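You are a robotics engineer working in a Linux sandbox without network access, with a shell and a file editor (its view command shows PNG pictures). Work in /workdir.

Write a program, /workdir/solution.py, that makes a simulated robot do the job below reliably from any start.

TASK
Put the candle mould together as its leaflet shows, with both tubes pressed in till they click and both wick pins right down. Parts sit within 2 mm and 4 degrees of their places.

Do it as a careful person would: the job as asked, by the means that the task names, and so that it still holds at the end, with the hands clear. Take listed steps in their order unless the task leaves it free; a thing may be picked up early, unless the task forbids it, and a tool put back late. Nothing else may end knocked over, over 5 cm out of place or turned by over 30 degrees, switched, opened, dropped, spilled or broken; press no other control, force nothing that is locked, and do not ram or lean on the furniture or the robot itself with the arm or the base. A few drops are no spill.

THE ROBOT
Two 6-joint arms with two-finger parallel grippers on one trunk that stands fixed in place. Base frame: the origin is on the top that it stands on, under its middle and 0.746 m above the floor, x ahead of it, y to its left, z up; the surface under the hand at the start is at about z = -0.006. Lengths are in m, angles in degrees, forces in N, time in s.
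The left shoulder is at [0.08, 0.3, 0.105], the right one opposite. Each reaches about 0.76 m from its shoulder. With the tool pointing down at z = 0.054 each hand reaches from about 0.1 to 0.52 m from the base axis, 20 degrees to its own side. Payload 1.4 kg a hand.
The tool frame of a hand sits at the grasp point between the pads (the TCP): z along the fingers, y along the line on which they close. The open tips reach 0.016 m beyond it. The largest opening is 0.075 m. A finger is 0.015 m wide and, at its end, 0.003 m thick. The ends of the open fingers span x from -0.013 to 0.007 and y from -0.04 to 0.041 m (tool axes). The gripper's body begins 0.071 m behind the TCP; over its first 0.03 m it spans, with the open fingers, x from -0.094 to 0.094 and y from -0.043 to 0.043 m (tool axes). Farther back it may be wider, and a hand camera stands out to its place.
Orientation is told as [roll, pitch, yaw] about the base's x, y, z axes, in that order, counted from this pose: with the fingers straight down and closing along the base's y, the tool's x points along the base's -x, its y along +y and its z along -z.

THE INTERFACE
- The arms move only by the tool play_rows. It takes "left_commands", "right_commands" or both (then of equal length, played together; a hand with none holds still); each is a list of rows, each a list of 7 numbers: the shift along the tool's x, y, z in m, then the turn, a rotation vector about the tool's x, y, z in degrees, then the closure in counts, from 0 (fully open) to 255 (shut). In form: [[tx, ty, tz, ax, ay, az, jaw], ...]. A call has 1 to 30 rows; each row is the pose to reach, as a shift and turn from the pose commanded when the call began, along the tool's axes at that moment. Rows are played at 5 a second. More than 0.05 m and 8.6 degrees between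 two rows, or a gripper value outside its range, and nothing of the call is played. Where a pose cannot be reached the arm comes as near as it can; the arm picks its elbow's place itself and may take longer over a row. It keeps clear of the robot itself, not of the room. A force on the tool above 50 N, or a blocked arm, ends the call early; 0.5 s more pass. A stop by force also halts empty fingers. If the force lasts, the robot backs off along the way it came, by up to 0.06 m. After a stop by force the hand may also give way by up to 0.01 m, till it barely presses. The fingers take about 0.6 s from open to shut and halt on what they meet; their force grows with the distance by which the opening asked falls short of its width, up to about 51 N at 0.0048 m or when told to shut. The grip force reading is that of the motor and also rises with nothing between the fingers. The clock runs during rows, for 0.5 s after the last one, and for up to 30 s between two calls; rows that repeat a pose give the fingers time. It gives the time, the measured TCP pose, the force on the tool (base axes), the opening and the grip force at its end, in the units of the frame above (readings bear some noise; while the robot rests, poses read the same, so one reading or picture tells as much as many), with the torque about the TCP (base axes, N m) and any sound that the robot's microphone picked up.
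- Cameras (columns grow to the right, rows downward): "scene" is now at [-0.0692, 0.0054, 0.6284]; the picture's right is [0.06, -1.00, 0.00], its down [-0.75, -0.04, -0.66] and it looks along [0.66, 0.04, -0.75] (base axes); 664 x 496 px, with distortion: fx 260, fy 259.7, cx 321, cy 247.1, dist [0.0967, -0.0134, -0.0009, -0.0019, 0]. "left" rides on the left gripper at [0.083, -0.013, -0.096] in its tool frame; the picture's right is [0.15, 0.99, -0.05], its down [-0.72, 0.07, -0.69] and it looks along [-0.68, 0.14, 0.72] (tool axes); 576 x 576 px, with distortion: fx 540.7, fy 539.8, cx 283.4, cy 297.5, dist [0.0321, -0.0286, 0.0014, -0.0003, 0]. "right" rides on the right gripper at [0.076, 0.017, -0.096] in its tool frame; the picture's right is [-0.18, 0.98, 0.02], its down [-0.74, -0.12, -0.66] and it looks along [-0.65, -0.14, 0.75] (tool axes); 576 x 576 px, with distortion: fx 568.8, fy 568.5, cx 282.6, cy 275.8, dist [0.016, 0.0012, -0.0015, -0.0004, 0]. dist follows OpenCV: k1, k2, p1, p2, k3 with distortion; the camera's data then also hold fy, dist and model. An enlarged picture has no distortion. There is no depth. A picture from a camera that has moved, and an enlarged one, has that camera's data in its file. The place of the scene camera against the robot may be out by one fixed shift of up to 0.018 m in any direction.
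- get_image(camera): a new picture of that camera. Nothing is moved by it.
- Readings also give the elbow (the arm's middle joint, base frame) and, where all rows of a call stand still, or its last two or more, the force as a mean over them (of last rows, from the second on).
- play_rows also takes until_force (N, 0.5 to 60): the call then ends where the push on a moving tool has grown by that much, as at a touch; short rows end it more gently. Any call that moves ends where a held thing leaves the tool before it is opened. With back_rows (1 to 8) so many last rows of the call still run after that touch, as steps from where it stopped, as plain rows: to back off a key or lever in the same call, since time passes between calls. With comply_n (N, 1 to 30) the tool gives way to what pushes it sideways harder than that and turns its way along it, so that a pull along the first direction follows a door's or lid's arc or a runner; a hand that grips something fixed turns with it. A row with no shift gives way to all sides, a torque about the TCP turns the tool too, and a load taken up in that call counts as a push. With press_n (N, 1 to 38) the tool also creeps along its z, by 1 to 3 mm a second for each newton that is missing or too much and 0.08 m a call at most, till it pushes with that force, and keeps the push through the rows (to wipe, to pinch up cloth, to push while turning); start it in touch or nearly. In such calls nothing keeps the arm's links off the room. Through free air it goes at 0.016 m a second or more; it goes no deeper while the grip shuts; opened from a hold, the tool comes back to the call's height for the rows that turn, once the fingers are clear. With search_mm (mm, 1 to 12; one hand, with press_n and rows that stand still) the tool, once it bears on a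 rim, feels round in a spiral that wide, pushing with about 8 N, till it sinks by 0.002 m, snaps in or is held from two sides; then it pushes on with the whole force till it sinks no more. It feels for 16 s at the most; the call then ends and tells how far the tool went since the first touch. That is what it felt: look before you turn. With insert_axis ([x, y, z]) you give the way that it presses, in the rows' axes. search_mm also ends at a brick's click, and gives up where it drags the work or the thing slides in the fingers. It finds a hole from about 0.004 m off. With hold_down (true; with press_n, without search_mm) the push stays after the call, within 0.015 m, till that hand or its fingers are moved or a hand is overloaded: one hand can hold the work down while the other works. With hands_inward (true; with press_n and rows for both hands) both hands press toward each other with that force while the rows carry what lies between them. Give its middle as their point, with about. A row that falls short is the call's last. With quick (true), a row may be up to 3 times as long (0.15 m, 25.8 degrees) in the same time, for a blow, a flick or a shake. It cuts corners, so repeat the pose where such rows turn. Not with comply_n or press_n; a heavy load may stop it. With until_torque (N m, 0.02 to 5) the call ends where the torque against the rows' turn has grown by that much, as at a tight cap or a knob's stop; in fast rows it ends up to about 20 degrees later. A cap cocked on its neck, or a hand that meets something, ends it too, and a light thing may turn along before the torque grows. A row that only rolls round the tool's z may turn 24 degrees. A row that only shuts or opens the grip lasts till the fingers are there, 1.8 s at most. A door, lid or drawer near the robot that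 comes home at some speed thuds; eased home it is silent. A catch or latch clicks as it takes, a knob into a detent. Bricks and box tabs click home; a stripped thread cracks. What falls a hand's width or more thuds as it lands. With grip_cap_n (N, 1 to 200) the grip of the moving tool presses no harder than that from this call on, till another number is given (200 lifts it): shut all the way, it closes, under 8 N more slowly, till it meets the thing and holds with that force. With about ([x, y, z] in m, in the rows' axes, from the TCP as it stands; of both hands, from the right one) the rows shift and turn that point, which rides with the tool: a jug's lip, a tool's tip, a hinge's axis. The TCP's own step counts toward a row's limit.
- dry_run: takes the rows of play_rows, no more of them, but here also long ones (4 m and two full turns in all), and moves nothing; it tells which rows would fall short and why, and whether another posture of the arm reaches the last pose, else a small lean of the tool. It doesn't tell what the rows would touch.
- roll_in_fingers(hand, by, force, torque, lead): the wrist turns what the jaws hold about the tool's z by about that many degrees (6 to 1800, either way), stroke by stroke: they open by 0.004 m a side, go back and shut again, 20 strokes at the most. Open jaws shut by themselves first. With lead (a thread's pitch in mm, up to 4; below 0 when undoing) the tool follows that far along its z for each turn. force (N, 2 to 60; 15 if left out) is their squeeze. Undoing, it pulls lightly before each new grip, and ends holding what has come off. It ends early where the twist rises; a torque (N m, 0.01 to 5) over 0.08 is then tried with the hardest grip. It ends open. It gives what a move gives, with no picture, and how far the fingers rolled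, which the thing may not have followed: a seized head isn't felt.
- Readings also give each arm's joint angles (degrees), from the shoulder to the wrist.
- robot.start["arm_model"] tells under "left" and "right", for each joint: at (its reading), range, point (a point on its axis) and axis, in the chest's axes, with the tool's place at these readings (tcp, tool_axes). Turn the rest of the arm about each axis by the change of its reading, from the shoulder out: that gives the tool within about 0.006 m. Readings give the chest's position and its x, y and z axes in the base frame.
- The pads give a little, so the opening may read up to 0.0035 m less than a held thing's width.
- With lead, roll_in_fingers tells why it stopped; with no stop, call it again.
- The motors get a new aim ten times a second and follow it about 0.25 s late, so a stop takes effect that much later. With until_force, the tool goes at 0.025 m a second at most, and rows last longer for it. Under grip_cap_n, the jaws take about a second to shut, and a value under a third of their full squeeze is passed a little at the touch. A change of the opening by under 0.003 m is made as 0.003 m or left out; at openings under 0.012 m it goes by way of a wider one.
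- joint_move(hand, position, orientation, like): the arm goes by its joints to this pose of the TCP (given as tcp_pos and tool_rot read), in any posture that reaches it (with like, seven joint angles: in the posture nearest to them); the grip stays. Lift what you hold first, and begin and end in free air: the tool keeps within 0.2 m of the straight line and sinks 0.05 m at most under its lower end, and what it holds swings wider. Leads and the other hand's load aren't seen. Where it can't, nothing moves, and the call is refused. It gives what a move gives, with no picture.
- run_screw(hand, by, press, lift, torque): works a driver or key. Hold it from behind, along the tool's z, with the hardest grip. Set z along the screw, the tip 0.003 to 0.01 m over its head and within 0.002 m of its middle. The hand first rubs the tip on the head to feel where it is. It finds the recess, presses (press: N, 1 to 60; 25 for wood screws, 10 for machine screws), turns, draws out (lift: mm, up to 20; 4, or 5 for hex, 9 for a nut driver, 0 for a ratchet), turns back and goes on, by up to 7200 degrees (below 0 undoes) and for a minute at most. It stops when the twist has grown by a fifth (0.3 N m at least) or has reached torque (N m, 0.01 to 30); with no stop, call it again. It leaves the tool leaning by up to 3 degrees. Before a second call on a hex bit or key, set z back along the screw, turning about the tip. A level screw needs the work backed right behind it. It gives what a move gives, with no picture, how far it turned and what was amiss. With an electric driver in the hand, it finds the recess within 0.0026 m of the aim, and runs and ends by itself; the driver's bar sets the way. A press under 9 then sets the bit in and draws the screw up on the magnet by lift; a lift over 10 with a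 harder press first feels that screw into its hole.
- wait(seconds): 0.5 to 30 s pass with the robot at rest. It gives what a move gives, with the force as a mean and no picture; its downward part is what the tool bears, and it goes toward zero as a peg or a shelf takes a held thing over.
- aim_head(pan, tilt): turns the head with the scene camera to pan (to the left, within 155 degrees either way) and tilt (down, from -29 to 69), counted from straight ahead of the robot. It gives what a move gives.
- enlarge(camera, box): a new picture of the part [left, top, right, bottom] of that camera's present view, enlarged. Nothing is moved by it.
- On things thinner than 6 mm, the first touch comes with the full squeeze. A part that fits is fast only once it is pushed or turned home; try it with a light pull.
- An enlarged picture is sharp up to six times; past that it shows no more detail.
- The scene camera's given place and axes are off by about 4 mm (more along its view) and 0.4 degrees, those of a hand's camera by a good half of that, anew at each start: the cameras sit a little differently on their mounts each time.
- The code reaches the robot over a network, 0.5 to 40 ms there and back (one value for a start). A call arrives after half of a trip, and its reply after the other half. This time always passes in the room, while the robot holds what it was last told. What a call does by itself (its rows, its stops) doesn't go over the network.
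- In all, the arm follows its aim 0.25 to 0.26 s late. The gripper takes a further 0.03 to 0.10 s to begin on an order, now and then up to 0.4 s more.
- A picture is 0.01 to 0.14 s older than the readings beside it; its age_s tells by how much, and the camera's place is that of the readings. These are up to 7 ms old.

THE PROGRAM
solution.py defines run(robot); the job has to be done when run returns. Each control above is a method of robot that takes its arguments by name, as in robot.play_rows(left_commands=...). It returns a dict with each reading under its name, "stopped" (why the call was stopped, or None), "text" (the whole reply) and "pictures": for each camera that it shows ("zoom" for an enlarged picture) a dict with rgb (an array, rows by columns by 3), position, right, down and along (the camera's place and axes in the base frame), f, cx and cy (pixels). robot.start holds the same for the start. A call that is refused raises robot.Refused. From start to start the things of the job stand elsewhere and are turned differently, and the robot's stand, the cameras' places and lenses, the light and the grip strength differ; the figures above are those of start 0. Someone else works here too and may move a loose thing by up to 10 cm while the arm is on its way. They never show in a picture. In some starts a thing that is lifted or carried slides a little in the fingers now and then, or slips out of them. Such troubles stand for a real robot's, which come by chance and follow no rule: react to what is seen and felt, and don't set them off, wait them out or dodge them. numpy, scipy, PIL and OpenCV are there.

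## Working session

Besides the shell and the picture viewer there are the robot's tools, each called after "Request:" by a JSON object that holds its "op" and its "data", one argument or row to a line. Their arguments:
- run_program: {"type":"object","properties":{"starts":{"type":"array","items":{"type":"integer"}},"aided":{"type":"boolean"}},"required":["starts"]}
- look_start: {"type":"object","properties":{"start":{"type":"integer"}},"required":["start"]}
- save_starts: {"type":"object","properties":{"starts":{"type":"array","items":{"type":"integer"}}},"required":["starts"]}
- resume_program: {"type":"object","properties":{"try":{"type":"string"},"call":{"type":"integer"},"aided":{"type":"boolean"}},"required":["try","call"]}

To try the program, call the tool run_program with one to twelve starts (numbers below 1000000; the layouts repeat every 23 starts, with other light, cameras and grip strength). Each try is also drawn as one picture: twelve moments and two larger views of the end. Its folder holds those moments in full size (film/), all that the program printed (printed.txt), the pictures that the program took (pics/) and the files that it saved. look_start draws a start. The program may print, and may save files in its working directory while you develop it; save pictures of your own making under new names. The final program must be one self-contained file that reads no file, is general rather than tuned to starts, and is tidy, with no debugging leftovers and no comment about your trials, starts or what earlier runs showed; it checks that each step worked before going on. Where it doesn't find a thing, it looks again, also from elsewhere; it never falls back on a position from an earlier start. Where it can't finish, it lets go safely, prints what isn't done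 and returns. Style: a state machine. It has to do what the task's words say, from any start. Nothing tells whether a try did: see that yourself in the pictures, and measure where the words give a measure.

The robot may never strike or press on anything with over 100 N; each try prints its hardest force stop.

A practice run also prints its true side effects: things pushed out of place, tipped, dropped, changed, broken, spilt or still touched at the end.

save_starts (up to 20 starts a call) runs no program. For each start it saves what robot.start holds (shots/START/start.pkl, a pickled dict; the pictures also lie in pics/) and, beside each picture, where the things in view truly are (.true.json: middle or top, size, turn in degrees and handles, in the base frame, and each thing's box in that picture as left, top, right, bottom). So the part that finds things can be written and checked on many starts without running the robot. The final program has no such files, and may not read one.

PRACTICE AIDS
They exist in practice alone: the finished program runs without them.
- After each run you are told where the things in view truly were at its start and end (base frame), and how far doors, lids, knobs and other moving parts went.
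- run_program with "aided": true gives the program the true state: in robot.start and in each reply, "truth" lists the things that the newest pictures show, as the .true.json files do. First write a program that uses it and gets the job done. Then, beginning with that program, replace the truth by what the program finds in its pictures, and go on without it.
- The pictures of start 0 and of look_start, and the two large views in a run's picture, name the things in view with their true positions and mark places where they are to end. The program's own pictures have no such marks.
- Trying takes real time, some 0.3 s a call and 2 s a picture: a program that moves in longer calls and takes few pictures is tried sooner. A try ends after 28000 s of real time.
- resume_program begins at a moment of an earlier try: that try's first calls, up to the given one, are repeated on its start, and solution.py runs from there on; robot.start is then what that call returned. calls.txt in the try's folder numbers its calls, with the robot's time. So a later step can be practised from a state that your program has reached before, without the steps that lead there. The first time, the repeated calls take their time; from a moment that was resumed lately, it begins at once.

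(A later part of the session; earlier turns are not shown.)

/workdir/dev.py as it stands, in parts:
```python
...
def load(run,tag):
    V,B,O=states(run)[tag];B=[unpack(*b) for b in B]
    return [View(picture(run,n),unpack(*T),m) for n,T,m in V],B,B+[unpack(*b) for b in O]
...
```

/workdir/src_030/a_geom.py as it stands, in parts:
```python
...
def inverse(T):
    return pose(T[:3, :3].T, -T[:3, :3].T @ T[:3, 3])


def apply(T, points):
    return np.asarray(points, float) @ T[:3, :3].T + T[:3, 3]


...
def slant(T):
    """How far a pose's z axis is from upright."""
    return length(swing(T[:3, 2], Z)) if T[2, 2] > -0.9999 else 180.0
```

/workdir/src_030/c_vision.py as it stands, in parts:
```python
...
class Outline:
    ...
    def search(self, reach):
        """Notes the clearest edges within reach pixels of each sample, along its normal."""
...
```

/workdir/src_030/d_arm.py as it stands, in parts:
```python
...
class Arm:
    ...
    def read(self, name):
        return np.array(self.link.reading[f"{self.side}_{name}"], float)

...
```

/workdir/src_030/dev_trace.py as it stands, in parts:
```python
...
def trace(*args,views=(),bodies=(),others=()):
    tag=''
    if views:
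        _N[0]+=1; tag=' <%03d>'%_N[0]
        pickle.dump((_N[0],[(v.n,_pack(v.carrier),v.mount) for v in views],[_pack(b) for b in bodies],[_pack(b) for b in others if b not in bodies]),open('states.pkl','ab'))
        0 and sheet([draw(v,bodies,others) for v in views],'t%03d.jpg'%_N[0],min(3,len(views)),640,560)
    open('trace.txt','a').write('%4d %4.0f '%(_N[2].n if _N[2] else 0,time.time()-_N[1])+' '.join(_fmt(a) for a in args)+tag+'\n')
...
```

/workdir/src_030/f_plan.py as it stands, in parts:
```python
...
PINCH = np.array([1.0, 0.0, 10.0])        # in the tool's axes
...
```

Request:
{"op": "run_program", "data": {
  "starts": [312,313,314,315,316,317,318,319,320,321,322,323]
}}

```text
start 312: the program ran to its end; ended at 673 s after 419 calls; force stops 0; side effects: none; picture: runs/030_start312/film.png
truly, at the start (base frame, m): candle mould foot middle [0.236, 0.112, 0.011], turned -94.0 degrees; copper pouring pan middle [0.398, 0.259, 0.009], turned -82.0 degrees; wooden wick bridge middle [0.17, -0.068, 0.007], turned -38.0 degrees; wick pin middle [0.344, 0.105, 0.065], turned -85.0 degrees; wick pin middle [0.348, 0.055, 0.065], turned -85.0 degrees; tin mould tube middle [0.308, 0.231, 0.039], turned -81.0 degrees; tin mould tube middle [0.224, 0.233, 0.039], turned -98.0 degrees; blue steel anchor middle [0.393, -0.286, 0.036], turned -93.0 degrees; small wheel middle [0.307, -0.283, 0.035], turned -93.0 degrees; escape wheel middle [0.399, -0.196, 0.035], turned -93.0 degrees; minute wheel middle [0.313, -0.189, 0.035], turned -93.0 degrees; peg board middle [0.298, -0.235, 0.013], turned -93.0 degrees; clockwork leaflet middle [0.544, -0.455, 0.127], turned -94.0 degrees; great wheel middle [0.212, -0.23, 0.035], turned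 -93.0 degrees; clock back plate middle [0.287, -0.45, 0.053], turned -94.0 degrees; candle mould leaflet middle [0.569, 0.129, 0.127], turned -92.0 degrees
truly, at the end (base frame, m): candle mould foot middle [0.236, 0.112, 0.011], turned -94.0 degrees; copper pouring pan middle [0.236, 0.112, 0.098], turned -94.0 degrees; wooden wick bridge middle [0.237, 0.111, 0.106], turned -94.0 degrees; wick pin middle [0.234, 0.077, 0.074], turned -164.0 degrees; wick pin middle [0.239, 0.146, 0.074], turned -147.0 degrees; tin mould tube middle [0.239, 0.146, 0.053], turned -85.0 degrees; tin mould tube middle [0.234, 0.077, 0.053], turned -149.0 degrees; clock back plate middle [0.287, -0.45, 0.053], turned -94.0 degrees; small wheel middle [0.307, -0.283, 0.035], turned -93.0 degrees; blue steel anchor middle [0.393, -0.286, 0.036], turned -93.0 degrees; clock dial middle [0.307, -0.64, 0.003], turned -48.0 degrees; great wheel middle [0.212, -0.23, 0.035], turned -93.0 degrees; clockwork leaflet middle [0.544, -0.455, 0.127], turned -94.0 degrees; peg board middle [0.298, -0.235, 0.013], turned -93.0 degrees; minute wheel middle [0.313, -0.189, 0.035], turned -93.0 degrees; escape wheel middle [0.399, -0.196, 0.035], turned -93.0 degrees
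The candle mould is put together.

start 313: the program ran to its end; ended at 941 s after 397 calls; force stops 0; side effects: mould pan was dropped, not set down; picture: runs/030_start313/film.png
truly, at the start (base frame, m): candle mould foot middle [0.261, 0.03, 0.011], turned -94.0 degrees; copper pouring pan middle [0.424, 0.122, 0.009], turned -97.0 degrees; wooden wick bridge middle [0.164, -0.124, 0.007], turned 25.0 degrees; wick pin middle [0.418, -0.013, 0.06], turned -110.0 degrees; wick pin middle [0.402, -0.057, 0.06], turned -110.0 degrees; tin mould tube middle [0.24, 0.182, 0.036], turned -70.0 degrees; tin mould tube middle [0.299, 0.187, 0.036], turned -101.0 degrees; escape wheel middle [0.374, -0.273, 0.037], turned -101.0 degrees; blue steel anchor middle [0.356, -0.364, 0.036], turned -101.0 degrees; minute wheel middle [0.287, -0.255, 0.037], turned -101.0 degrees; small wheel middle [0.27, -0.35, 0.037], turned -101.0 degrees; peg board middle [0.266, -0.3, 0.014], turned -101.0 degrees; great wheel middle [0.18, -0.284, 0.037], turned -101.0 degrees; clockwork leaflet middle [0.487, -0.554, 0.122], turned -99.0 degrees; wick pin block middle [0.412, -0.034, 0.017], turned -20.0 degrees; clock back plate middle [0.232, -0.509, 0.06], turned -110.0 degrees
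truly, at the end (base frame, m): candle mould foot middle [0.261, 0.03, 0.011], turned -94.0 degrees; copper pouring pan middle [0.273, 0.129, 0.017], turned 146.0 degrees; wooden wick bridge middle [0.164, -0.124, 0.007], turned 25.0 degrees; wick pin middle [0.418, -0.013, 0.06], turned -110.0 degrees; wick pin middle [0.402, -0.057, 0.06], turned -110.0 degrees; tin mould tube middle [0.259, -0.001, 0.049], turned -106.0 degrees; tin mould tube middle [0.264, 0.062, 0.049], turned -110.0 degrees; small wheel middle [0.27, -0.35, 0.037], turned -101.0 degrees; clock back plate middle [0.232, -0.509, 0.06], turned -110.0 degrees; blue steel anchor middle [0.356, -0.364, 0.036], turned -101.0 degrees; great wheel middle [0.18, -0.284, 0.037], turned -101.0 degrees; peg board middle [0.266, -0.3, 0.014], turned -101.0 degrees; minute wheel middle [0.287, -0.255, 0.037], turned -101.0 degrees; escape wheel middle [0.374, -0.273, 0.037], turned -101.0 degrees; clockwork leaflet middle [0.487, -0.554, 0.122], turned -99.0 degrees; clock dial middle [0.252, -0.707, 0.004], turned -79.0 degrees
Setback in grasp: the left hand doesn't see the pan
Setback in carry: the left arm was stopped: stopped in row 22 (left hand): the held thing left the tool; the commanded pose is now the measured one
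Setback in seek: no pan is in sight
Setback in approach: the right arm has no clear way
Setback in seek: no pan is in sight
Setback in seek: no pan is in sight
Not done: 1 of 1 pan seats still to fill.
Not done: 1 of 1 bridge seats still to fill.
Not done: 2 of 2 pin seats still to fill.

start 314: the program ran to its end; ended at 715 s after 456 calls; force stops 0; side effects: none; picture: runs/030_start314/film.png
truly, at the start (base frame, m): candle mould foot middle [0.298, 0.062, 0.005], turned -94.0 degrees; copper pouring pan middle [0.405, 0.219, 0.003], turned -75.0 degrees; wooden wick bridge middle [0.16, -0.068, 0.001], turned -17.0 degrees; wick pin middle [0.423, 0.074, 0.054], turned -120.0 degrees; wick pin middle [0.402, 0.036, 0.054], turned -120.0 degrees; tin mould tube middle [0.194, 0.082, 0.03], turned -110.0 degrees; tin mould tube middle [0.316, 0.291, 0.03], turned -116.0 degrees; blue steel anchor middle [0.425, -0.299, 0.032], turned -90.0 degrees; small wheel middle [0.335, -0.301, 0.032], turned -90.0 degrees; escape wheel middle [0.426, -0.203, 0.032], turned -90.0 degrees; minute wheel middle [0.335, -0.201, 0.032], turned -90.0 degrees; peg board middle [0.322, -0.251, 0.008], turned -90.0 degrees; great wheel middle [0.232, -0.25, 0.032], turned -90.0 degrees; clock back plate middle [0.301, -0.464, 0.054], turned -80.0 degrees; clockwork leaflet middle [0.585, -0.456, 0.115], turned -90.0 degrees; candle mould leaflet middle [0.576, 0.121, 0.115], turned -90.0 degrees
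truly, at the end (base frame, m): candle mould foot middle [0.298, 0.062, 0.005], turned -94.0 degrees; copper pouring pan middle [0.298, 0.063, 0.085], turned -94.0 degrees; wooden wick bridge middle [0.298, 0.063, 0.092], turned -94.0 degrees; wick pin middle [0.296, 0.031, 0.063], turned -78.0 degrees; wick pin middle [0.301, 0.094, 0.063], turned 161.0 degrees; tin mould tube middle [0.296, 0.03, 0.044], turned -129.0 degrees; tin mould tube middle [0.301, 0.094, 0.044], turned -134.0 degrees; clock back plate middle [0.301, -0.464, 0.054], turned -80.0 degrees; small wheel middle [0.335, -0.301, 0.032], turned -90.0 degrees; great wheel middle [0.232, -0.25, 0.032], turned -90.0 degrees; blue steel anchor middle [0.425, -0.299, 0.032], turned -90.0 degrees; peg board middle [0.322, -0.251, 0.008], turned -90.0 degrees; minute wheel middle [0.335, -0.201, 0.032], turned -90.0 degrees; clock dial middle [0.409, -0.662, -0.002], turned -127.0 degrees; escape wheel middle [0.426, -0.203, 0.032], turned -90.0 degrees; clockwork leaflet middle [0.585, -0.456, 0.115], turned -90.0 degrees
The candle mould is put together.

start 315: the program ran to its end; ended at 695 s after 437 calls; force stops 0; side effects: none; picture: runs/030_start315/film.png
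truly, at the start (base frame, m): candle mould foot middle [0.283, 0.099, 0.009], turned -73.0 degrees; copper pouring pan middle [0.467, 0.265, 0.007], turned -110.0 degrees; wooden wick bridge middle [0.282, -0.041, 0.005], turned -36.0 degrees; wick pin middle [0.441, 0.069, 0.062], turned -108.0 degrees; wick pin middle [0.425, 0.024, 0.062], turned -113.0 degrees; tin mould tube middle [0.267, 0.244, 0.037], turned -139.0 degrees; tin mould tube middle [0.217, 0.35, 0.037], turned -73.0 degrees; blue steel anchor middle [0.392, -0.274, 0.031], turned -95.0 degrees; small wheel middle [0.311, -0.269, 0.031], turned -95.0 degrees; escape wheel middle [0.4, -0.189, 0.031], turned -95.0 degrees; minute wheel middle [0.319, -0.181, 0.031], turned -95.0 degrees; peg board middle [0.304, -0.224, 0.011], turned -95.0 degrees; clockwork leaflet middle [0.549, -0.451, 0.122], turned -95.0 degrees; great wheel middle [0.224, -0.217, 0.031], turned -95.0 degrees; clock back plate middle [0.24, -0.417, 0.052], turned -92.0 degrees; wick pin block middle [0.434, 0.045, 0.016], turned -23.0 degrees
truly, at the end (base frame, m): candle mould foot middle [0.283, 0.099, 0.009], turned -73.0 degrees; copper pouring pan middle [0.283, 0.099, 0.095], turned 106.0 degrees; wooden wick bridge middle [0.284, 0.099, 0.102], turned -74.0 degrees; wick pin middle [0.293, 0.066, 0.071], turned -167.0 degrees; wick pin middle [0.274, 0.132, 0.071], turned -172.0 degrees; tin mould tube middle [0.274, 0.132, 0.051], turned -154.0 degrees; tin mould tube middle [0.293, 0.067, 0.051], turned -116.0 degrees; clock back plate middle [0.24, -0.417, 0.052], turned -92.0 degrees; small wheel middle [0.311, -0.269, 0.031], turned -95.0 degrees; clock dial middle [0.301, -0.632, 0.002], turned -87.0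 degrees; blue steel anchor middle [0.392, -0.274, 0.031], turned -95.0 degrees; great wheel middle [0.224, -0.217, 0.031], turned -95.0 degrees; peg board middle [0.304, -0.224, 0.011], turned -95.0 degrees; clockwork leaflet middle [0.549, -0.451, 0.122], turned -95.0 degrees; minute wheel middle [0.319, -0.181, 0.031], turned -95.0 degrees; escape wheel middle [0.4, -0.189, 0.031], turned -95.0 degrees
Setback in grasp: the left hand doesn't see the tube
The candle mould is put together.

start 316: the program ran to its end; ended at 777 s after 525 calls; force stops 0; side effects: none; picture: runs/030_start316/film.png
truly, at the start (base frame, m): candle mould foot middle [0.303, 0.093, 0.006], turned -116.0 degrees; copper pouring pan middle [0.391, 0.237, 0.004], turned -57.0 degrees; wooden wick bridge middle [0.154, 0.113, 0.002], turned 18.0 degrees; wick pin middle [0.412, 0.051, 0.056], turned -91.0 degrees; wick pin middle [0.413, 0.008, 0.056], turned -91.0 degrees; tin mould tube middle [0.262, 0.214, 0.032], turned -71.0 degrees; tin mould tube middle [0.254, 0.343, 0.032], turned -143.0 degrees; blue steel anchor middle [0.405, -0.273, 0.03], turned -93.0 degrees; small wheel middle [0.32, -0.271, 0.031], turned -93.0 degrees; escape wheel middle [0.41, -0.183, 0.031], turned -93.0 degrees; peg board middle [0.31, -0.223, 0.009], turned -93.0 degrees; minute wheel middle [0.325, -0.177, 0.031], turned -93.0 degrees; great wheel middle [0.226, -0.219, 0.031], turned -93.0 degrees; clockwork leaflet middle [0.564, -0.441, 0.12], turned -93.0 degrees; clock back plate middle [0.286, -0.447, 0.058], turned -83.0 degrees; candle mould leaflet middle [0.572, 0.11, 0.12], turned -93.0 degrees
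truly, at the end (base frame, m): candle mould foot middle [0.303, 0.093, 0.006], turned -116.0 degrees; copper pouring pan middle [0.303, 0.094, 0.087], turned -116.0 degrees; wooden wick bridge middle [0.303, 0.094, 0.094], turned 64.0 degrees; wick pin middle [0.318, 0.123, 0.065], turned -93.0 degrees; wick pin middle [0.289, 0.066, 0.065], turned -59.0 degrees; tin mould tube middle [0.317, 0.122, 0.045], turned -82.0 degrees; tin mould tube middle [0.289, 0.065, 0.045], turned 144.0 degrees; clock back plate middle [0.286, -0.447, 0.058], turned -83.0 degrees; small wheel middle [0.32, -0.271, 0.031], turned -93.0 degrees; great wheel middle [0.226, -0.219, 0.031], turned -93.0 degrees; blue steel anchor middle [0.405, -0.273, 0.03], turned -93.0 degrees; clock dial middle [0.372, -0.637, 0.0], turned -84.0 degrees; peg board middle [0.31, -0.223, 0.009], turned -93.0 degrees; minute wheel middle [0.325, -0.177, 0.031], turned -93.0 degrees; clockwork leaflet middle [0.564, -0.441, 0.12], turned -93.0 degrees; escape wheel middle [0.41, -0.183, 0.031], turned -93.0 degrees
Setback in grasp: the left hand doesn't see the pan
Setback in grasp: the left hand doesn't see the pin
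The candle mould is put together.

start 317: the program ran to its end; ended at 792 s after 492 calls; force stops 0; side effects: none; picture: runs/030_start317/film.png
truly, at the start (base frame, m): candle mould foot middle [0.294, 0.144, 0.007], turned -92.0 degrees; copper pouring pan middle [0.426, 0.204, 0.005], turned -112.0 degrees; wooden wick bridge middle [0.274, -0.039, 0.003], turned 6.0 degrees; wick pin middle [0.417, 0.073, 0.057], turned -103.0 degrees; wick pin middle [0.406, 0.027, 0.057], turned -103.0 degrees; tin mould tube middle [0.299, 0.261, 0.033], turned -81.0 degrees; tin mould tube middle [0.222, 0.284, 0.033], turned -90.0 degrees; small wheel middle [0.38, -0.27, 0.032], turned -88.0 degrees; blue steel anchor middle [0.466, -0.265, 0.033], turned -88.0 degrees; peg board middle [0.366, -0.223, 0.01], turned -88.0 degrees; minute wheel middle [0.377, -0.176, 0.032], turned -88.0 degrees; escape wheel middle [0.463, -0.174, 0.032], turned -88.0 degrees; great wheel middle [0.281, -0.226, 0.032], turned -88.0 degrees; clock back plate middle [0.309, -0.435, 0.053], turned -98.0 degrees; candle mould leaflet middle [0.611, 0.163, 0.131], turned -86.0 degrees; wick pin block middle [0.41, 0.051, 0.014], turned -13.0 degrees
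truly, at the end (base frame, m): candle mould foot middle [0.294, 0.144, 0.007], turned -92.0 degrees; copper pouring pan middle [0.293, 0.144, 0.089], turned 88.0 degrees; wooden wick bridge middle [0.293, 0.144, 0.096], turned -92.0 degrees; wick pin middle [0.292, 0.112, 0.067], turned -179.0 degrees; wick pin middle [0.294, 0.177, 0.066], turned -77.0 degrees; tin mould tube middle [0.295, 0.177, 0.047], turned -80.0 degrees; tin mould tube middle [0.293, 0.112, 0.047], turned -131.0 degrees; clock back plate middle [0.309, -0.435, 0.053], turned -98.0 degrees; small wheel middle [0.38, -0.27, 0.032], turned -88.0 degrees; great wheel middle [0.281, -0.226, 0.032], turned -88.0 degrees; clock dial middle [0.439, -0.619, 0.0], turned -67.0 degrees; blue steel anchor middle [0.466, -0.265, 0.033], turned -88.0 degrees; peg board middle [0.366, -0.223, 0.01], turned -88.0 degrees; minute wheel middle [0.377, -0.176, 0.032], turned -88.0 degrees; escape wheel middle [0.463, -0.174, 0.032], turned -88.0 degrees; clockwork leaflet middle [0.637, -0.418, 0.131], turned -88.0 degrees
Setback in calibrate: the right hand doesn't see enough of the bench
The candle mould is put together.

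start 318: the program ran to its end; ended at 674 s after 429 calls; force stops 0; side effects: none; picture: runs/030_start318/film.png
truly, at the start (base frame, m): candle mould foot middle [0.282, 0.058, 0.012], turned -103.0 degrees; copper pouring pan middle [0.438, 0.268, 0.01], turned -70.0 degrees; wooden wick bridge middle [0.231, -0.093, 0.008], turned 7.0 degrees; wick pin middle [0.436, 0.096, 0.066], turned -84.0 degrees; wick pin middle [0.441, 0.046, 0.066], turned -84.0 degrees; tin mould tube middle [0.353, 0.214, 0.04], turned -73.0 degrees; tin mould tube middle [0.272, 0.231, 0.04], turned -108.0 degrees; blue steel anchor middle [0.397, -0.295, 0.039], turned -96.0 degrees; small wheel middle [0.309, -0.288, 0.037], turned -96.0 degrees; escape wheel middle [0.408, -0.203, 0.037], turned -96.0 degrees; minute wheel middle [0.32, -0.191, 0.037], turned -96.0 degrees; peg board middle [0.302, -0.238, 0.015], turned -96.0 degrees; great wheel middle [0.215, -0.229, 0.037], turned -96.0 degrees; clockwork leaflet middle [0.542, -0.47, 0.137], turned -96.0 degrees; clock back plate middle [0.255, -0.454, 0.058], turned -89.0 degrees; wick pin block middle [0.436, 0.071, 0.019], turned 6.0 degrees
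truly, at the end (base frame, m): candle mould foot middle [0.282, 0.058, 0.012], turned -103.0 degrees; copper pouring pan middle [0.282, 0.058, 0.099], turned -103.0 degrees; wooden wick bridge middle [0.283, 0.058, 0.106], turned -103.0 degrees; wick pin middle [0.29, 0.091, 0.075], turned -84.0 degrees; wick pin middle [0.275, 0.024, 0.075], turned -38.0 degrees; tin mould tube middle [0.29, 0.091, 0.054], turned -85.0 degrees; tin mould tube middle [0.274, 0.024, 0.054], turned -150.0 degrees; clock back plate middle [0.255, -0.454, 0.058], turned -89.0 degrees; small wheel middle [0.309, -0.288, 0.037], turned -96.0 degrees; blue steel anchor middle [0.397, -0.295, 0.039], turned -96.0 degrees; clockwork leaflet middle [0.542, -0.47, 0.137], turned -96.0 degrees; great wheel middle [0.215, -0.229, 0.037], turned -96.0 degrees; clock dial middle [0.34, -0.659, 0.005], turned -99.0 degrees; peg board middle [0.302, -0.238, 0.015], turned -96.0 degrees; minute wheel middle [0.32, -0.191, 0.037], turned -96.0 degrees; escape wheel middle [0.408, -0.203, 0.037], turned -96.0 degrees
The candle mould is put together.

start 319: the program ran to its end; ended at 777 s after 507 calls; force stops 0; side effects: none; picture: runs/030_start319/film.png
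truly, at the start (base frame, m): candle mould foot middle [0.345, 0.043, 0.01], turned -97.0 degrees; copper pouring pan middle [0.437, 0.207, 0.008], turned -116.0 degrees; wooden wick bridge middle [0.177, -0.035, 0.006], turned 33.0 degrees; wick pin middle [0.47, 0.111, 0.059], turned -107.0 degrees; wick pin middle [0.456, 0.066, 0.059], turned -107.0 degrees; tin mould tube middle [0.341, 0.197, 0.036], turned -82.0 degrees; tin mould tube middle [0.271, 0.167, 0.036], turned -87.0 degrees; blue steel anchor middle [0.424, -0.299, 0.034], turned -95.0 degrees; small wheel middle [0.335, -0.293, 0.036], turned -95.0 degrees; escape wheel middle [0.433, -0.206, 0.036], turned -95.0 degrees; minute wheel middle [0.344, -0.196, 0.036], turned -95.0 degrees; peg board middle [0.327, -0.244, 0.014], turned -95.0 degrees; great wheel middle [0.239, -0.236, 0.036], turned -95.0 degrees; clock back plate middle [0.276, -0.448, 0.054], turned -86.0 degrees; wick pin block middle [0.465, 0.09, 0.017], turned -17.0 degrees; clockwork leaflet middle [0.572, -0.471, 0.138], turned -95.0 degrees
truly, at the end (base frame, m): candle mould foot middle [0.345, 0.043, 0.01], turned -97.0 degrees; copper pouring pan middle [0.346, 0.043, 0.09], turned 84.0 degrees; wooden wick bridge middle [0.346, 0.043, 0.097], turned -96.0 degrees; wick pin middle [0.349, 0.075, 0.068], turned -55.0 degrees; wick pin middle [0.342, 0.012, 0.068], turned -54.0 degrees; tin mould tube middle [0.342, 0.012, 0.049], turned -101.0 degrees; tin mould tube middle [0.349, 0.075, 0.049], turned -36.0 degrees; clock back plate middle [0.276, -0.448, 0.054], turned -86.0 degrees; small wheel middle [0.335, -0.293, 0.036], turned -95.0 degrees; great wheel middle [0.239, -0.236, 0.036], turned -95.0 degrees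; clock dial middle [0.313, -0.635, 0.003], turned -104.0 degrees; blue steel anchor middle [0.424, -0.299, 0.034], turned -95.0 degrees; peg board middle [0.327, -0.244, 0.014], turned -95.0 degrees; minute wheel middle [0.344, -0.196, 0.036], turned -95.0 degrees; clockwork leaflet middle [0.572, -0.471, 0.138], turned -95.0 degrees; escape wheel middle [0.433, -0.206, 0.036], turned -95.0 degrees
Setback in carry: the right arm was stopped: stopped in row 8 (right hand): the held thing left the tool; the commanded pose is now the measured one
Setback in lift: the pin isn't where it was
The candle mould is put together.

start 320: the program ran to its end; ended at 896 s after 367 calls; force stops 0; side effects: mould tube on the floor; picture: runs/030_start320/film.png
truly, at the start (base frame, m): candle mould foot middle [0.228, 0.093, 0.007], turned -81.0 degrees; copper pouring pan middle [0.382, 0.227, 0.005], turned -57.0 degrees; wooden wick bridge middle [0.309, -0.074, 0.003], turned 9.0 degrees; wick pin middle [0.381, 0.103, 0.06], turned -122.0 degrees; wick pin middle [0.355, 0.061, 0.06], turned -122.0 degrees; tin mould tube middle [0.205, 0.28, 0.034], turned -115.0 degrees; tin mould tube middle [0.364, 0.373, 0.034], turned -61.0 degrees; small wheel middle [0.358, -0.246, 0.031], turned -84.0 degrees; blue steel anchor middle [0.442, -0.235, 0.031], turned -84.0 degrees; clock back plate middle [0.383, -0.41, 0.052], turned -79.0 degrees; peg board middle [0.342, -0.201, 0.009], turned -84.0 degrees; escape wheel middle [0.434, -0.146, 0.031], turned -84.0 degrees; minute wheel middle [0.349, -0.153, 0.031], turned -84.0 degrees; great wheel middle [0.258, -0.21, 0.031], turned -84.0 degrees; candle mould leaflet middle [0.56, 0.147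, 0.123], turned -86.0 degrees; wick pin block middle [0.366, 0.083, 0.014], turned -32.0 degrees
truly, at the end (base frame, m): candle mould foot middle [0.228, 0.093, 0.007], turned -81.0 degrees; copper pouring pan middle [0.382, 0.227, 0.005], turned -57.0 degrees; wooden wick bridge middle [0.309, -0.074, 0.003], turned 9.0 degrees; wick pin middle [0.381, 0.103, 0.06], turned -122.0 degrees; wick pin middle [0.355, 0.061, 0.06], turned -122.0 degrees; tin mould tube middle [0.223, 0.126, 0.048], turned -149.0 degrees; clock back plate middle [0.383, -0.41, 0.052], turned -79.0 degrees; small wheel middle [0.358, -0.246, 0.031], turned -84.0 degrees; clock dial middle [0.445, -0.569, -0.001], turned -50.0 degrees; great wheel middle [0.258, -0.21, 0.031], turned -84.0 degrees; blue steel anchor middle [0.442, -0.235, 0.031], turned -84.0 degrees; peg board middle [0.342, -0.201, 0.009], turned -84.0 degrees; minute wheel middle [0.349, -0.153, 0.031], turned -84.0 degrees; clockwork leaflet middle [0.625, -0.377, 0.123], turned -84.0 degrees; clock front plate middle [0.423, -0.735, 0.015], turned -84.0 degrees; escape wheel middle [0.434, -0.146, 0.031], turned -84.0 degrees
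Setback in lift: the left arm was stopped: stopped in row 7 (left hand): the held thing left the tool; the commanded pose is now the measured one
Setback in carry: the left arm was stopped: stopped in row 5 (left hand): the held thing left the tool; the commanded pose is now the measured one
Setback in seek: no tube is in sight
Setback in seek: no tube is in sight
Setback in seek: no tube is in sight
Not done: 1 of 2 tube seats still to fill.
Not done: 1 of 1 pan seats still to fill.
Not done: 1 of 1 bridge seats still to fill.
Not done: 2 of 2 pin seats still to fill.

start 321: the program ran to its end; ended at 742 s after 516 calls; force stops 0; side effects: none; picture: runs/030_start321/film.png
truly, at the start (base frame, m): candle mould foot middle [0.348, 0.078, 0.007], turned -84.0 degrees; copper pouring pan middle [0.415, 0.263, 0.005], turned -81.0 degrees; wooden wick bridge middle [0.326, -0.102, 0.003], turned 13.0 degrees; wick pin middle [0.484, 0.048, 0.061], turned -87.0 degrees; wick pin middle [0.487, -0.003, 0.061], turned -87.0 degrees; tin mould tube middle [0.278, 0.225, 0.035], turned -63.0 degrees; tin mould tube middle [0.34, 0.309, 0.035], turned -67.0 degrees; small wheel middle [0.37, -0.293, 0.031], turned -91.0 degrees; blue steel anchor middle [0.457, -0.292, 0.029], turned -91.0 degrees; minute wheel middle [0.371, -0.198, 0.031], turned -91.0 degrees; peg board middle [0.358, -0.245, 0.009], turned -91.0 degrees; escape wheel middle [0.458, -0.201, 0.031], turned -91.0 degrees; great wheel middle [0.272, -0.244, 0.031], turned -91.0 degrees; clock back plate middle [0.35, -0.45, 0.052], turned -91.0 degrees; clockwork leaflet middle [0.619, -0.453, 0.128], turned -91.0 degrees; candle mould leaflet middle [0.631, 0.117,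 0.128], turned -90.0 degrees
truly, at the end (base frame, m): candle mould foot middle [0.348, 0.078, 0.007], turned -84.0 degrees; copper pouring pan middle [0.347, 0.078, 0.095], turned -84.0 degrees; wooden wick bridge middle [0.347, 0.078, 0.102], turned -85.0 degrees; wick pin middle [0.351, 0.044, 0.07], turned -142.0 degrees; wick pin middle [0.344, 0.113, 0.07], turned -46.0 degrees; tin mould tube middle [0.344, 0.112, 0.049], turned -70.0 degrees; tin mould tube middle [0.351, 0.044, 0.049], turned -104.0 degrees; clock back plate middle [0.35, -0.45, 0.052], turned -91.0 degrees; small wheel middle [0.37, -0.293, 0.031], turned -91.0 degrees; great wheel middle [0.272, -0.244, 0.031], turned -91.0 degrees; peg board middle [0.358, -0.245, 0.009], turned -91.0 degrees; blue steel anchor middle [0.457, -0.292, 0.029], turned -91.0 degrees; clock dial middle [0.417, -0.64, -0.001], turned -125.0 degrees; minute wheel middle [0.371, -0.198, 0.031], turned -91.0 degrees; escape wheel middle [0.458, -0.201, 0.031], turned -91.0 degrees; clockwork leaflet middle [0.619, -0.453, 0.128], turned -91.0 degrees
Setback in grasp: the left hand doesn't see the pan
The candle mould is put together.

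start 322: the program ran to its end; ended at 731 s after 454 calls; force stops 0; side effects: none; picture: runs/030_start322/film.png
truly, at the start (base frame, m): candle mould foot middle [0.3, 0.073, 0.007], turned -85.0 degrees; copper pouring pan middle [0.413, 0.263, 0.005], turned -92.0 degrees; wooden wick bridge middle [0.364, -0.043, 0.003], turned 6.0 degrees; wick pin middle [0.387, 0.099, 0.056], turned -62.0 degrees; wick pin middle [0.409, 0.062, 0.056], turned -62.0 degrees; tin mould tube middle [0.295, 0.278, 0.032], turned -72.0 degrees; tin mould tube middle [0.196, 0.169, 0.032], turned -89.0 degrees; small wheel middle [0.397, -0.266, 0.034], turned -83.0 degrees; blue steel anchor middle [0.488, -0.253, 0.031], turned -83.0 degrees; peg board middle [0.378, -0.217, 0.01], turned -83.0 degrees; minute wheel middle [0.385, -0.166, 0.034], turned -83.0 degrees; great wheel middle [0.287, -0.228, 0.034], turned -83.0 degrees; clock back plate middle [0.384, -0.431, 0.058], turned -83.0 degrees; escape wheel middle [0.477, -0.157, 0.034], turned -83.0 degrees; candle mould leaflet middle [0.575, 0.206, 0.117], turned -79.0 degrees; wick pin block middle [0.399, 0.081, 0.013], turned 28.0 degrees
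truly, at the end (base frame, m): candle mould foot middle [0.3, 0.073, 0.007], turned -85.0 degrees; copper pouring pan middle [0.3, 0.073, 0.088], turned -84.0 degrees; wooden wick bridge middle [0.3, 0.073, 0.094], turned 95.0 degrees; wick pin middle [0.297, 0.105, 0.065], turned -116.0 degrees; wick pin middle [0.302, 0.041, 0.065], turned -162.0 degrees; tin mould tube middle [0.303, 0.041, 0.046], turned -111.0 degrees; tin mould tube middle [0.297, 0.105, 0.046], turned -22.0 degrees; clock back plate middle [0.384, -0.431, 0.058], turned -83.0 degrees; great wheel middle [0.287, -0.228, 0.034], turned -83.0 degrees; small wheel middle [0.397, -0.266, 0.034], turned -83.0 degrees; peg board middle [0.378, -0.217, 0.01], turned -83.0 degrees; clock dial middle [0.48, -0.603, 0.0], turned -70.0 degrees; minute wheel middle [0.385, -0.166, 0.034], turned -83.0 degrees; blue steel anchor middle [0.488, -0.253, 0.031], turned -83.0 degrees
Setback in grasp: the left hand doesn't see the bridge
The candle mould is put together.

start 323: the program ran to its end; ended at 818 s after 541 calls; force stops 0; side effects: none; picture: runs/030_start323/film.png
truly, at the start (base frame, m): candle mould foot middle [0.269, 0.12, 0.01], turned -115.0 degrees; copper pouring pan middle [0.418, 0.293, 0.008], turned -85.0 degrees; wooden wick bridge middle [0.295, -0.034, 0.006], turned -6.0 degrees; wick pin middle [0.403, 0.124, 0.066], turned -49.0 degrees; wick pin middle [0.438, 0.084, 0.066], turned -49.0 degrees; tin mould tube middle [0.329, 0.242, 0.039], turned -89.0 degrees; tin mould tube middle [0.331, 0.348, 0.039], turned -78.0 degrees; small wheel middle [0.399, -0.24, 0.035], turned -83.0 degrees; blue steel anchor middle [0.489, -0.227, 0.033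], turned -83.0 degrees; clock back plate middle [0.4, -0.396, 0.051], turned -83.0 degrees; peg board middle [0.38, -0.192, 0.012], turned -83.0 degrees; great wheel middle [0.29, -0.203, 0.035], turned -83.0 degrees; minute wheel middle [0.386, -0.141, 0.035], turned -83.0 degrees; escape wheel middle [0.477, -0.132, 0.035], turned -83.0 degrees; wick pin block middle [0.421, 0.106, 0.017], turned 41.0 degrees; clockwork leaflet middle [0.666, -0.364, 0.132], turned -83.0 degrees
truly, at the end (base frame, m): candle mould foot middle [0.269, 0.12, 0.01], turned -115.0 degrees; copper pouring pan middle [0.268, 0.12, 0.101], turned -115.0 degrees; wooden wick bridge middle [0.268, 0.12, 0.109], turned -115.0 degrees; wick pin middle [0.254, 0.087, 0.076], turned -151.0 degrees; wick pin middle [0.283, 0.152, 0.076], turned -42.0 degrees; tin mould tube middle [0.254, 0.087, 0.054], turned 164.0 degrees; tin mould tube middle [0.284, 0.153, 0.054], turned -104.0 degrees; clock back plate middle [0.4, -0.396, 0.051], turned -83.0 degrees; small wheel middle [0.399, -0.24, 0.035], turned -83.0 degrees; great wheel middle [0.29, -0.203, 0.035], turned -83.0 degrees; clock dial middle [0.477, -0.568, 0.001], turned -113.0 degrees; peg board middle [0.38, -0.192, 0.012], turned -83.0 degrees; blue steel anchor middle [0.489, -0.227, 0.033], turned -83.0 degrees; minute wheel middle [0.386, -0.141, 0.035], turned -83.0 degrees; clock front plate middle [0.47, -0.725, 0.017], turned -83.0 degrees; plate rest middle [0.47, -0.725, 0.003], turned -83.0 degrees
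Setback in carry: the left arm was stopped: stopped in row 9 (left hand): the held thing left the tool; the commanded pose is now the measured one
The candle mould is put together.
```

```bash
cd /workdir && cat > slips.sh <<'EOF'
for f in $(grep -l "!! .*held thing left" runs/$1*/trace.txt); do d=$(dirname $f); echo "== $d"; grep -n "!! .*held thing" $f | while IFS=: read n rest; do head -$n $f | grep "chosen" | tail -1 | cut -c1-50 | tr '\n' ' '; head -$n $f | grep "==" | tail -1| tr '\n' ' ';  echo "$rest" | cut -c25-45| tr '\n' ' '; c=$(echo $rest | cut -d' ' -f1); g=$(head -$n $f | grep gripped | tail -1 | awk '{print $1}'); echo; for x in $g $c; do grep -A20 "^#$x " $d/texts.txt | grep -E "^t:|tcp_pos" | head -3| tr '\n' ' '; echo; done; k=$(head -$n $f | grep chosen | tail -1 | awk '{print $4}' | tr -d '_!'); tail -n +$n $f | sed '/== choose/q' | grep "confirm $k\|thud" | awk '$5>0.5' | cut -c1-80; done; done
EOF
bash slips.sh 030
cat > slides.py <<'EOF'
import glob,re,sys
import numpy as np
for f in sorted(glob.glob('runs/0*/trace.txt')):
    r=int(f[5:8])
    if r not in (17,19,23,29,30) and r<31: continue
    L=open(f).read().split('\n');kind='';st='';out=[];exp=None;first=False
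    for l in L:
        w=l.split()
        if len(w)<4: continue
        if w[2]=='chosen':kind=w[3]
        if w[2]=='==':st=w[3];first=True
        if w[2]=='sight' and st=='lift' and first and float(w[3])>0.52:
            d=[float(x) for x in re.search(r'\[(.*?)\]',l).group(1).split()];first=False
            if d[0]>(3 if kind!='pin' else 14) or d[1]>7:out.append('%s lift %s'%(kind,d))
        if w[2]=='expect':exp=[float(x) for x in w[3:6]]
        if w[2]=='misfit' and st=='align' and exp:
            rise=float(l.split(']')[1].split()[0])
            if abs(rise-exp[1])>2.5:out.append('%s #%s rise %.1f'%(kind,w[0],rise-exp[1]))
        if '!!' in l and 'held thing' in l: out.append(kind+' OUT')
    if out:print(f[5:-10],out)
EOF
python3 slides.py
```

```text
== runs/030_start313
 160  452 chosen pan left 3.97 0.00 [0 0 88.00] [   171  473 == carry  stopped in row 22 (l 
t: 294.6 left_tcp_pos: [0.3356, 0.163, 0.0179] right_tcp_pos: [0.2466, -0.4558, 0.2717] 
t: 301.9 left_tcp_pos: [0.2922, 0.1125, 0.1489] right_tcp_pos: [0.2466, -0.4558, 0.2717] 
 276  892 confirm pan 0.66 [ 595.26 -238.08    0.  ] 0.00 [0.66 0.67] [0.66] [29
== runs/030_start319
 227  596 chosen bridge right 5.55 16.00 [0 0 96.5  239  615 == carry  stopped in row 8 (ri 
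t: 379.2 left_tcp_pos: [0.2381, 0.4528, 0.2723] right_tcp_pos: [0.1657, -0.0277, 0.0214] 
t: 383.6 left_tcp_pos: [0.2381, 0.4528, 0.2723] right_tcp_pos: [0.1662, -0.0306, 0.148] 
 240  617   !! play_rows stopped in row 8 (right hand): the held thing left the 
 251  634 confirm bridge 0.90 [ 221.3  -120.09   -0.  ] 0.00 [0.9 0.9] [0.9] [34
== runs/030_start320
  53  227 chosen tube left 1.81 0.00 [34.00 0 14.0   61  242 == lift  stopped in row 7 (le 
t: 118.5 left_tcp_pos: [0.3655, 0.3722, 0.0702] right_tcp_pos: [0.2443, -0.453, 0.2696] 
t: 120.2 left_tcp_pos: [0.3656, 0.3723, 0.0928] right_tcp_pos: [0.2443, -0.453, 0.2696] 
  69  252 confirm tube 0.84 [199.01 278.23   0.02] 0.01 [0.84 0.84] [0.84] [219]
  76  260 confirm tube 0.79 [359.54 365.96   0.  ] 0.00 [0.79 0.8 ] [0.79] [222]
 127  381 chosen tube left 1.98 0.00 [-34.00 0 14.  138  394 == carry  stopped in row 5 (le 
t: 225.0 left_tcp_pos: [0.3683, 0.3667, 0.0707] right_tcp_pos: [0.263, -0.4598, 0.2797] 
t: 229.4 left_tcp_pos: [0.3724, 0.3673, 0.1595] right_tcp_pos: [0.263, -0.4598, 0.2797] 
 140  399   !! play_rows None heard: thud
== runs/030_start323
  52  225 chosen tube left 1.74 0.00 [34.00 0 14.0   63  245 == carry  stopped in row 9 (le 
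t: 120.7 left_tcp_pos: [0.3303, 0.2418, 0.0743] right_tcp_pos: [0.2438, -0.4537, 0.271] 
t: 125.5 left_tcp_pos: [0.2889, 0.1559, 0.1277] right_tcp_pos: [0.2438, -0.4537, 0.271] 
  72  258 confirm tube 0.82 [328.61 342.68  -0.  ] 0.02 [0.83 0.82] [0.83] [220]
  89  281 confirm tube 0.81 [325.95 228.69  17.92] 88.78 [0.81 0.81 1.01] [0.81]
017_start10 ['pan OUT']
019_start100 ['pin #514 rise -2.7']
019_start101 ['pan #198 rise -10.7']
019_start102 ['pan #181 rise -2.7']
019_start104 ['tube lift [13.2, 0.59]']
019_start105 ['bridge #219 rise -8.8']
019_start106 ['tube #144 rise -2.7', 'pan #191 rise -3.1']
019_start112 ['pan #195 rise -6.2', 'bridge lift [10.29, 1.87]', 'bridge #244 rise -4.8']
023_start207 ['tube OUT', 'tube_ OUT', 'tube #255 rise -3.6', 'bridge #366 rise -7.6']
023_start211 ['tube #69 rise 2.9']
023_start213 ['bridge #271 rise -2.7']
023_start223 ['pan #189 rise -5.0']
029_start303 ['tube OUT']
029_start304 ['bridge #244 rise -6.2', 'pin #382 rise -2.9']
029_start305 ['pin #326 rise -3.4']
029_start306 ['pan #181 rise -2.5']
029_start307 ['tube OUT']
029_start311 ['pan #173 rise -4.9']
030_start313 ['tube #114 rise -2.8', 'pan lift [15.06, 0.56]', 'pan OUT']
030_start314 ['pin #403 rise -2.6']
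030_start317 ['pan #212 rise -3.6']
030_start319 ['bridge OUT']
030_start320 ['tube OUT', 'tube OUT']
030_start323 ['tube OUT', 'pan #284 rise -5.2', 'bridge #349 rise -4.2']
```

View /workdir/runs/030_start313/film.png

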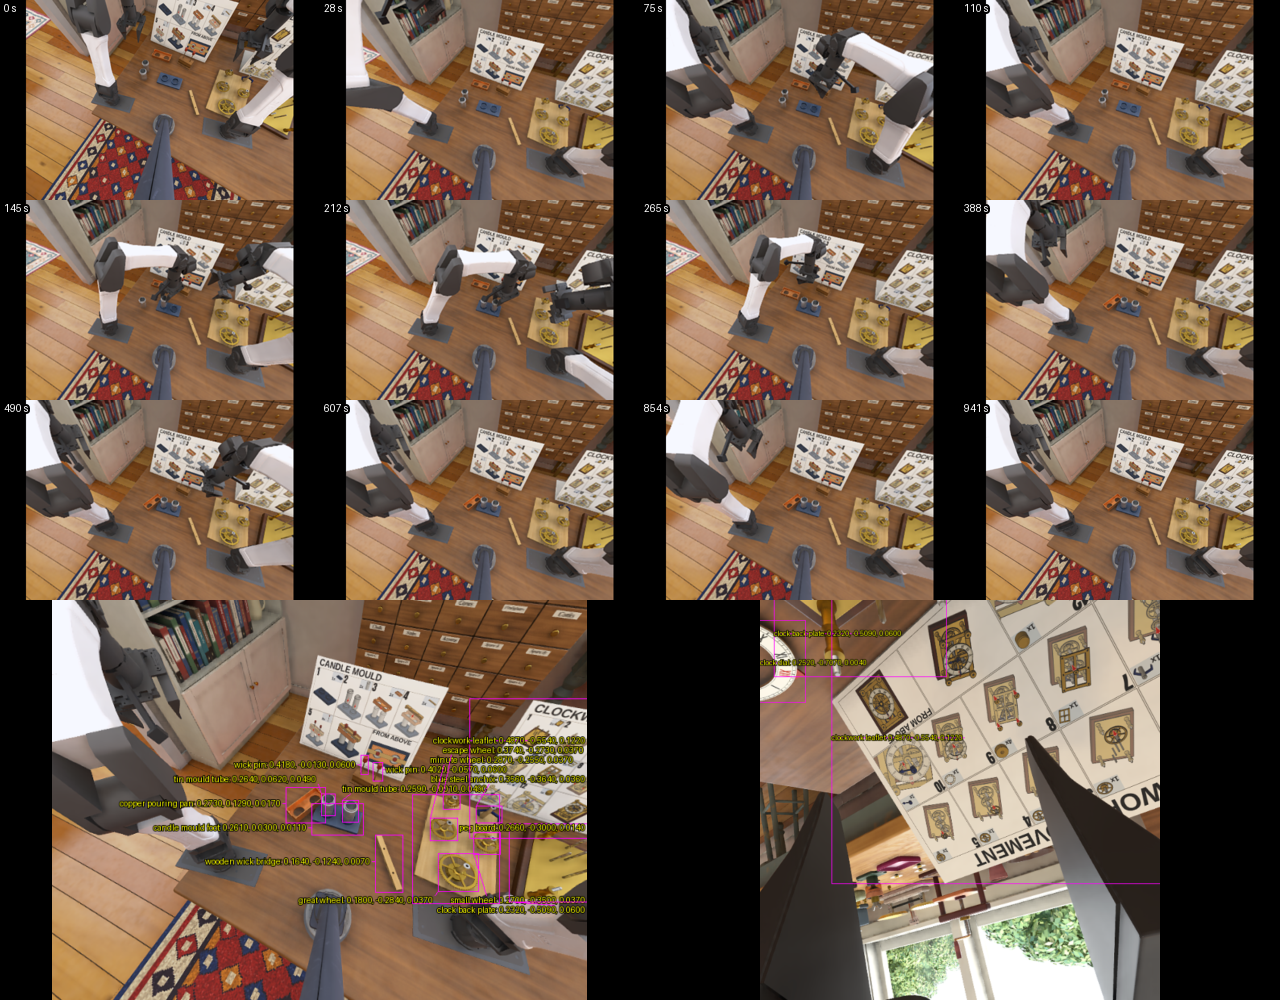

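```bash
cd /workdir && grep -n '"tube": Hold\|^PINCH' src_0*/f_plan.py | grep -v "RAIS\|SHIF\|PUSH\|PLUCK" | cut -c1-120; cat src/dev_drop.py; grep -A3 "== lift" runs/030_start313/trace.txt | cut -c1-100 | tail -4;  grep -A3 "== lift" runs/019_start104/trace.txt | cut -c1-100 | head -10; grep -A2 "== lift" runs/019_start112/trace.txt | cut -c1-100 | grep 10.29; ls runs | grep "^01[4-9]" | tr '\n' ' '
```

```text
src_017/f_plan.py:10:PINCH = np.array([1.0, 0.0, 10.0])        # in the tool's axes
src_017/f_plan.py:11:TAKING = {"tube": Hold(65, 41.7, 66, 56, (0, 8, 16)),
src_019/f_plan.py:11:PINCH = np.array([1.0, 0.0, 10.0])        # in the tool's axes
src_019/f_plan.py:12:TAKING = {"tube": Hold(65, 41.7, 66, 56, (0, 8, 16, 24)),
src_022/f_plan.py:12:PINCH = np.array([1.0, 0.0, 10.0])        # in the tool's axes
src_022/f_plan.py:13:TAKING = {"tube": Hold(65, 41.7, 66, 56, (0, 8, 16, 24)),
src_023/f_plan.py:12:PINCH = np.array([1.0, 0.0, 10.0])        # in the tool's axes
src_023/f_plan.py:13:TAKING = {"tube": Hold(65, 41.7, 66, 56, (0, 8, 16, 24)),
src_029/f_plan.py:12:PINCH = np.array([1.0, 0.0, 10.0])        # in the tool's axes
src_029/f_plan.py:13:TAKING = {"tube": Hold(65, 41.7, 66, 56, (0, 8, 16, 24, 32)),
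src_030/f_plan.py:12:PINCH = np.array([1.0, 0.0, 10.0])        # in the tool's axes
src_030/f_plan.py:13:TAKING = {"tube": Hold(65, 41.7, 66, 56, (0, 8, 16, 24, 32)),


_DROP={}
_play=Arm.play
_carry=Job.carry
def _carry2(self):
    if 'rng' not in _DROP:
        _DROP['rng']=rng=np.random.default_rng(int(abs(sum(self.link.start['left_tcp_pos'])*1e4)))
        _DROP['todo']=[k for k,p in DROPS if rng.random()<p] or [DROPS[0][0]]
    if self.part.kind in _DROP['todo']:
        _DROP['todo'].remove(self.part.kind); _DROP['now']=_DROP['rng'].uniform(*SHARE)
    return _carry(self)
_carry2.__name__='carry'
Job.carry=_carry2
def _play2(self,poses):
    if self.held and _DROP.get('now') and len(poses)>6:
        n=max(2,int(len(poses)*_DROP.pop('now')))
        _play(self,poses[:n])
        trace("SETBACK","DROP",self.held.kind,self.held.T[:3,3])
        jaw=int(255*(1-min(75,self.opening()+10)/75))
        side=(self.command[:3,:3].T@np.array([*_DROP['rng'].normal(size=2)*KICK,0])/1000).tolist()
        self.link.call("play_rows",**{self.side+"_commands":[[0]*6+[jaw],side+[0]*3+[jaw],side+[0]*3+[jaw],side+[0]*3+[jaw],[0]*6+[jaw]]+[[0]*6+[255]]*4})
        raise Setback("the held thing left the tool")
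    return _play(self,poses)
Arm.play=_play2
DROPS=[('tube',.6),('pan',.3),('bridge',.4),('pin',1.1)];SHARE=(.15,.5);KICK=6
 168  469 == lift
 170  473 sight 0.82 0 [15.06 0.56] <066>
 171  473       glance bridge 0.86 340
 171  473       glance block 0.84 241
  59  237 == lift
  61  240 sight 0.76 0 [0.34 0.27] <029>
  62  241       glance pin 0.87 154
  62  241       glance block 0.79 239
--
 112  327 == lift
 114  330 sight 0.71 0 [13.20 0.59] <044>
 115  331       glance pin 0.00 0
 115  331       glance bridge 0.72 333
--
 237  537 sight 0.77 0 [10.29 1.87] <078>
014_start0 014_start1 014_start2 014_start3 015_start1 015_start2 015_start3 016_start0 016_start1 016_start2 016_start3 017_start1 017_start10 017_start11 017_start17 017_start2 017_start3 017_start4 017_start5 017_start6 017_start7 017_start8 017_start9 018_start13 018_start17 018_start2 018_start21 018_start4 018_start8 019_start100 019_start101 019_start102 019_start103 019_start104 019_start105 019_start106 019_start107 019_start109 019_start110 019_start112 019_start97 
```

```bash
cd /workdir && sed -i 's/if r not in (17,19,23,29,30) and r<31: continue/if not int(sys.argv[1])<=r<=int(sys.argv[2]): continue/' slides.py && python3 slides.py 14 22 2>&1 | grep -v "^019" | cut -c1-200; cat > inhand.py <<'EOF'
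exec(open('dev.py').read().split('if __name__')[0])
def states(run):
    f=open(f'runs/{run}/states.pkl','rb');S={}
    while True:
        try:r=pickle.load(f)
        except EOFError:return S
        S[r[0]]=r
for run,tag in (('030_start313',66),('019_start104',44),('019_start112',78)):
    S=states(run)
    for t in (tag-1,tag):
        _,views,bodies,_=S[t];hand=views[0][1][1];b=bodies[0]
        G=inverse(b[1])@hand
        print(run,t,b[0],'size %.2f'%b[2],'pinch on part',apply(G,PINCH).round(1),'tilt %.1f'%(180-slant(G)),'part z %.1f'%b[1][2,3])
EOF
python3 inhand.py; python3 dev.py 030_start313 065f 066f; cp v/a.jpg v/b.jpg
```

```text
017_start10 ['pan OUT']
Traceback (most recent call last):
  File "/workdir/slides.py", line 17, in <module>
    rise=float(l.split(']')[1].split()[0])
ValueError: could not convert string to float: '['
030_start313 65 pan size 0.93 pinch on part [0.3 0.3 9.4] tilt 0.0 part z -2.4
030_start313 66 pan size 0.93 pinch on part [ 0.2 -0.  23.1] tilt 0.0 part z 4.1
019_start104 43 tube size 0.97 pinch on part [ 0.4 -0.6 62.1] tilt 7.5 part z -0.5
019_start104 44 tube size 0.97 pinch on part [ 1.4 -0.3 75. ] tilt 7.4 part z 8.9
019_start112 77 bridge size 0.92 pinch on part [-1.4  0.2  9.6] tilt 15.9 part z 0.3
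019_start112 78 bridge size 0.92 pinch on part [ 4.1 -1.  16.5] tilt 17.5 part z 15.0
```

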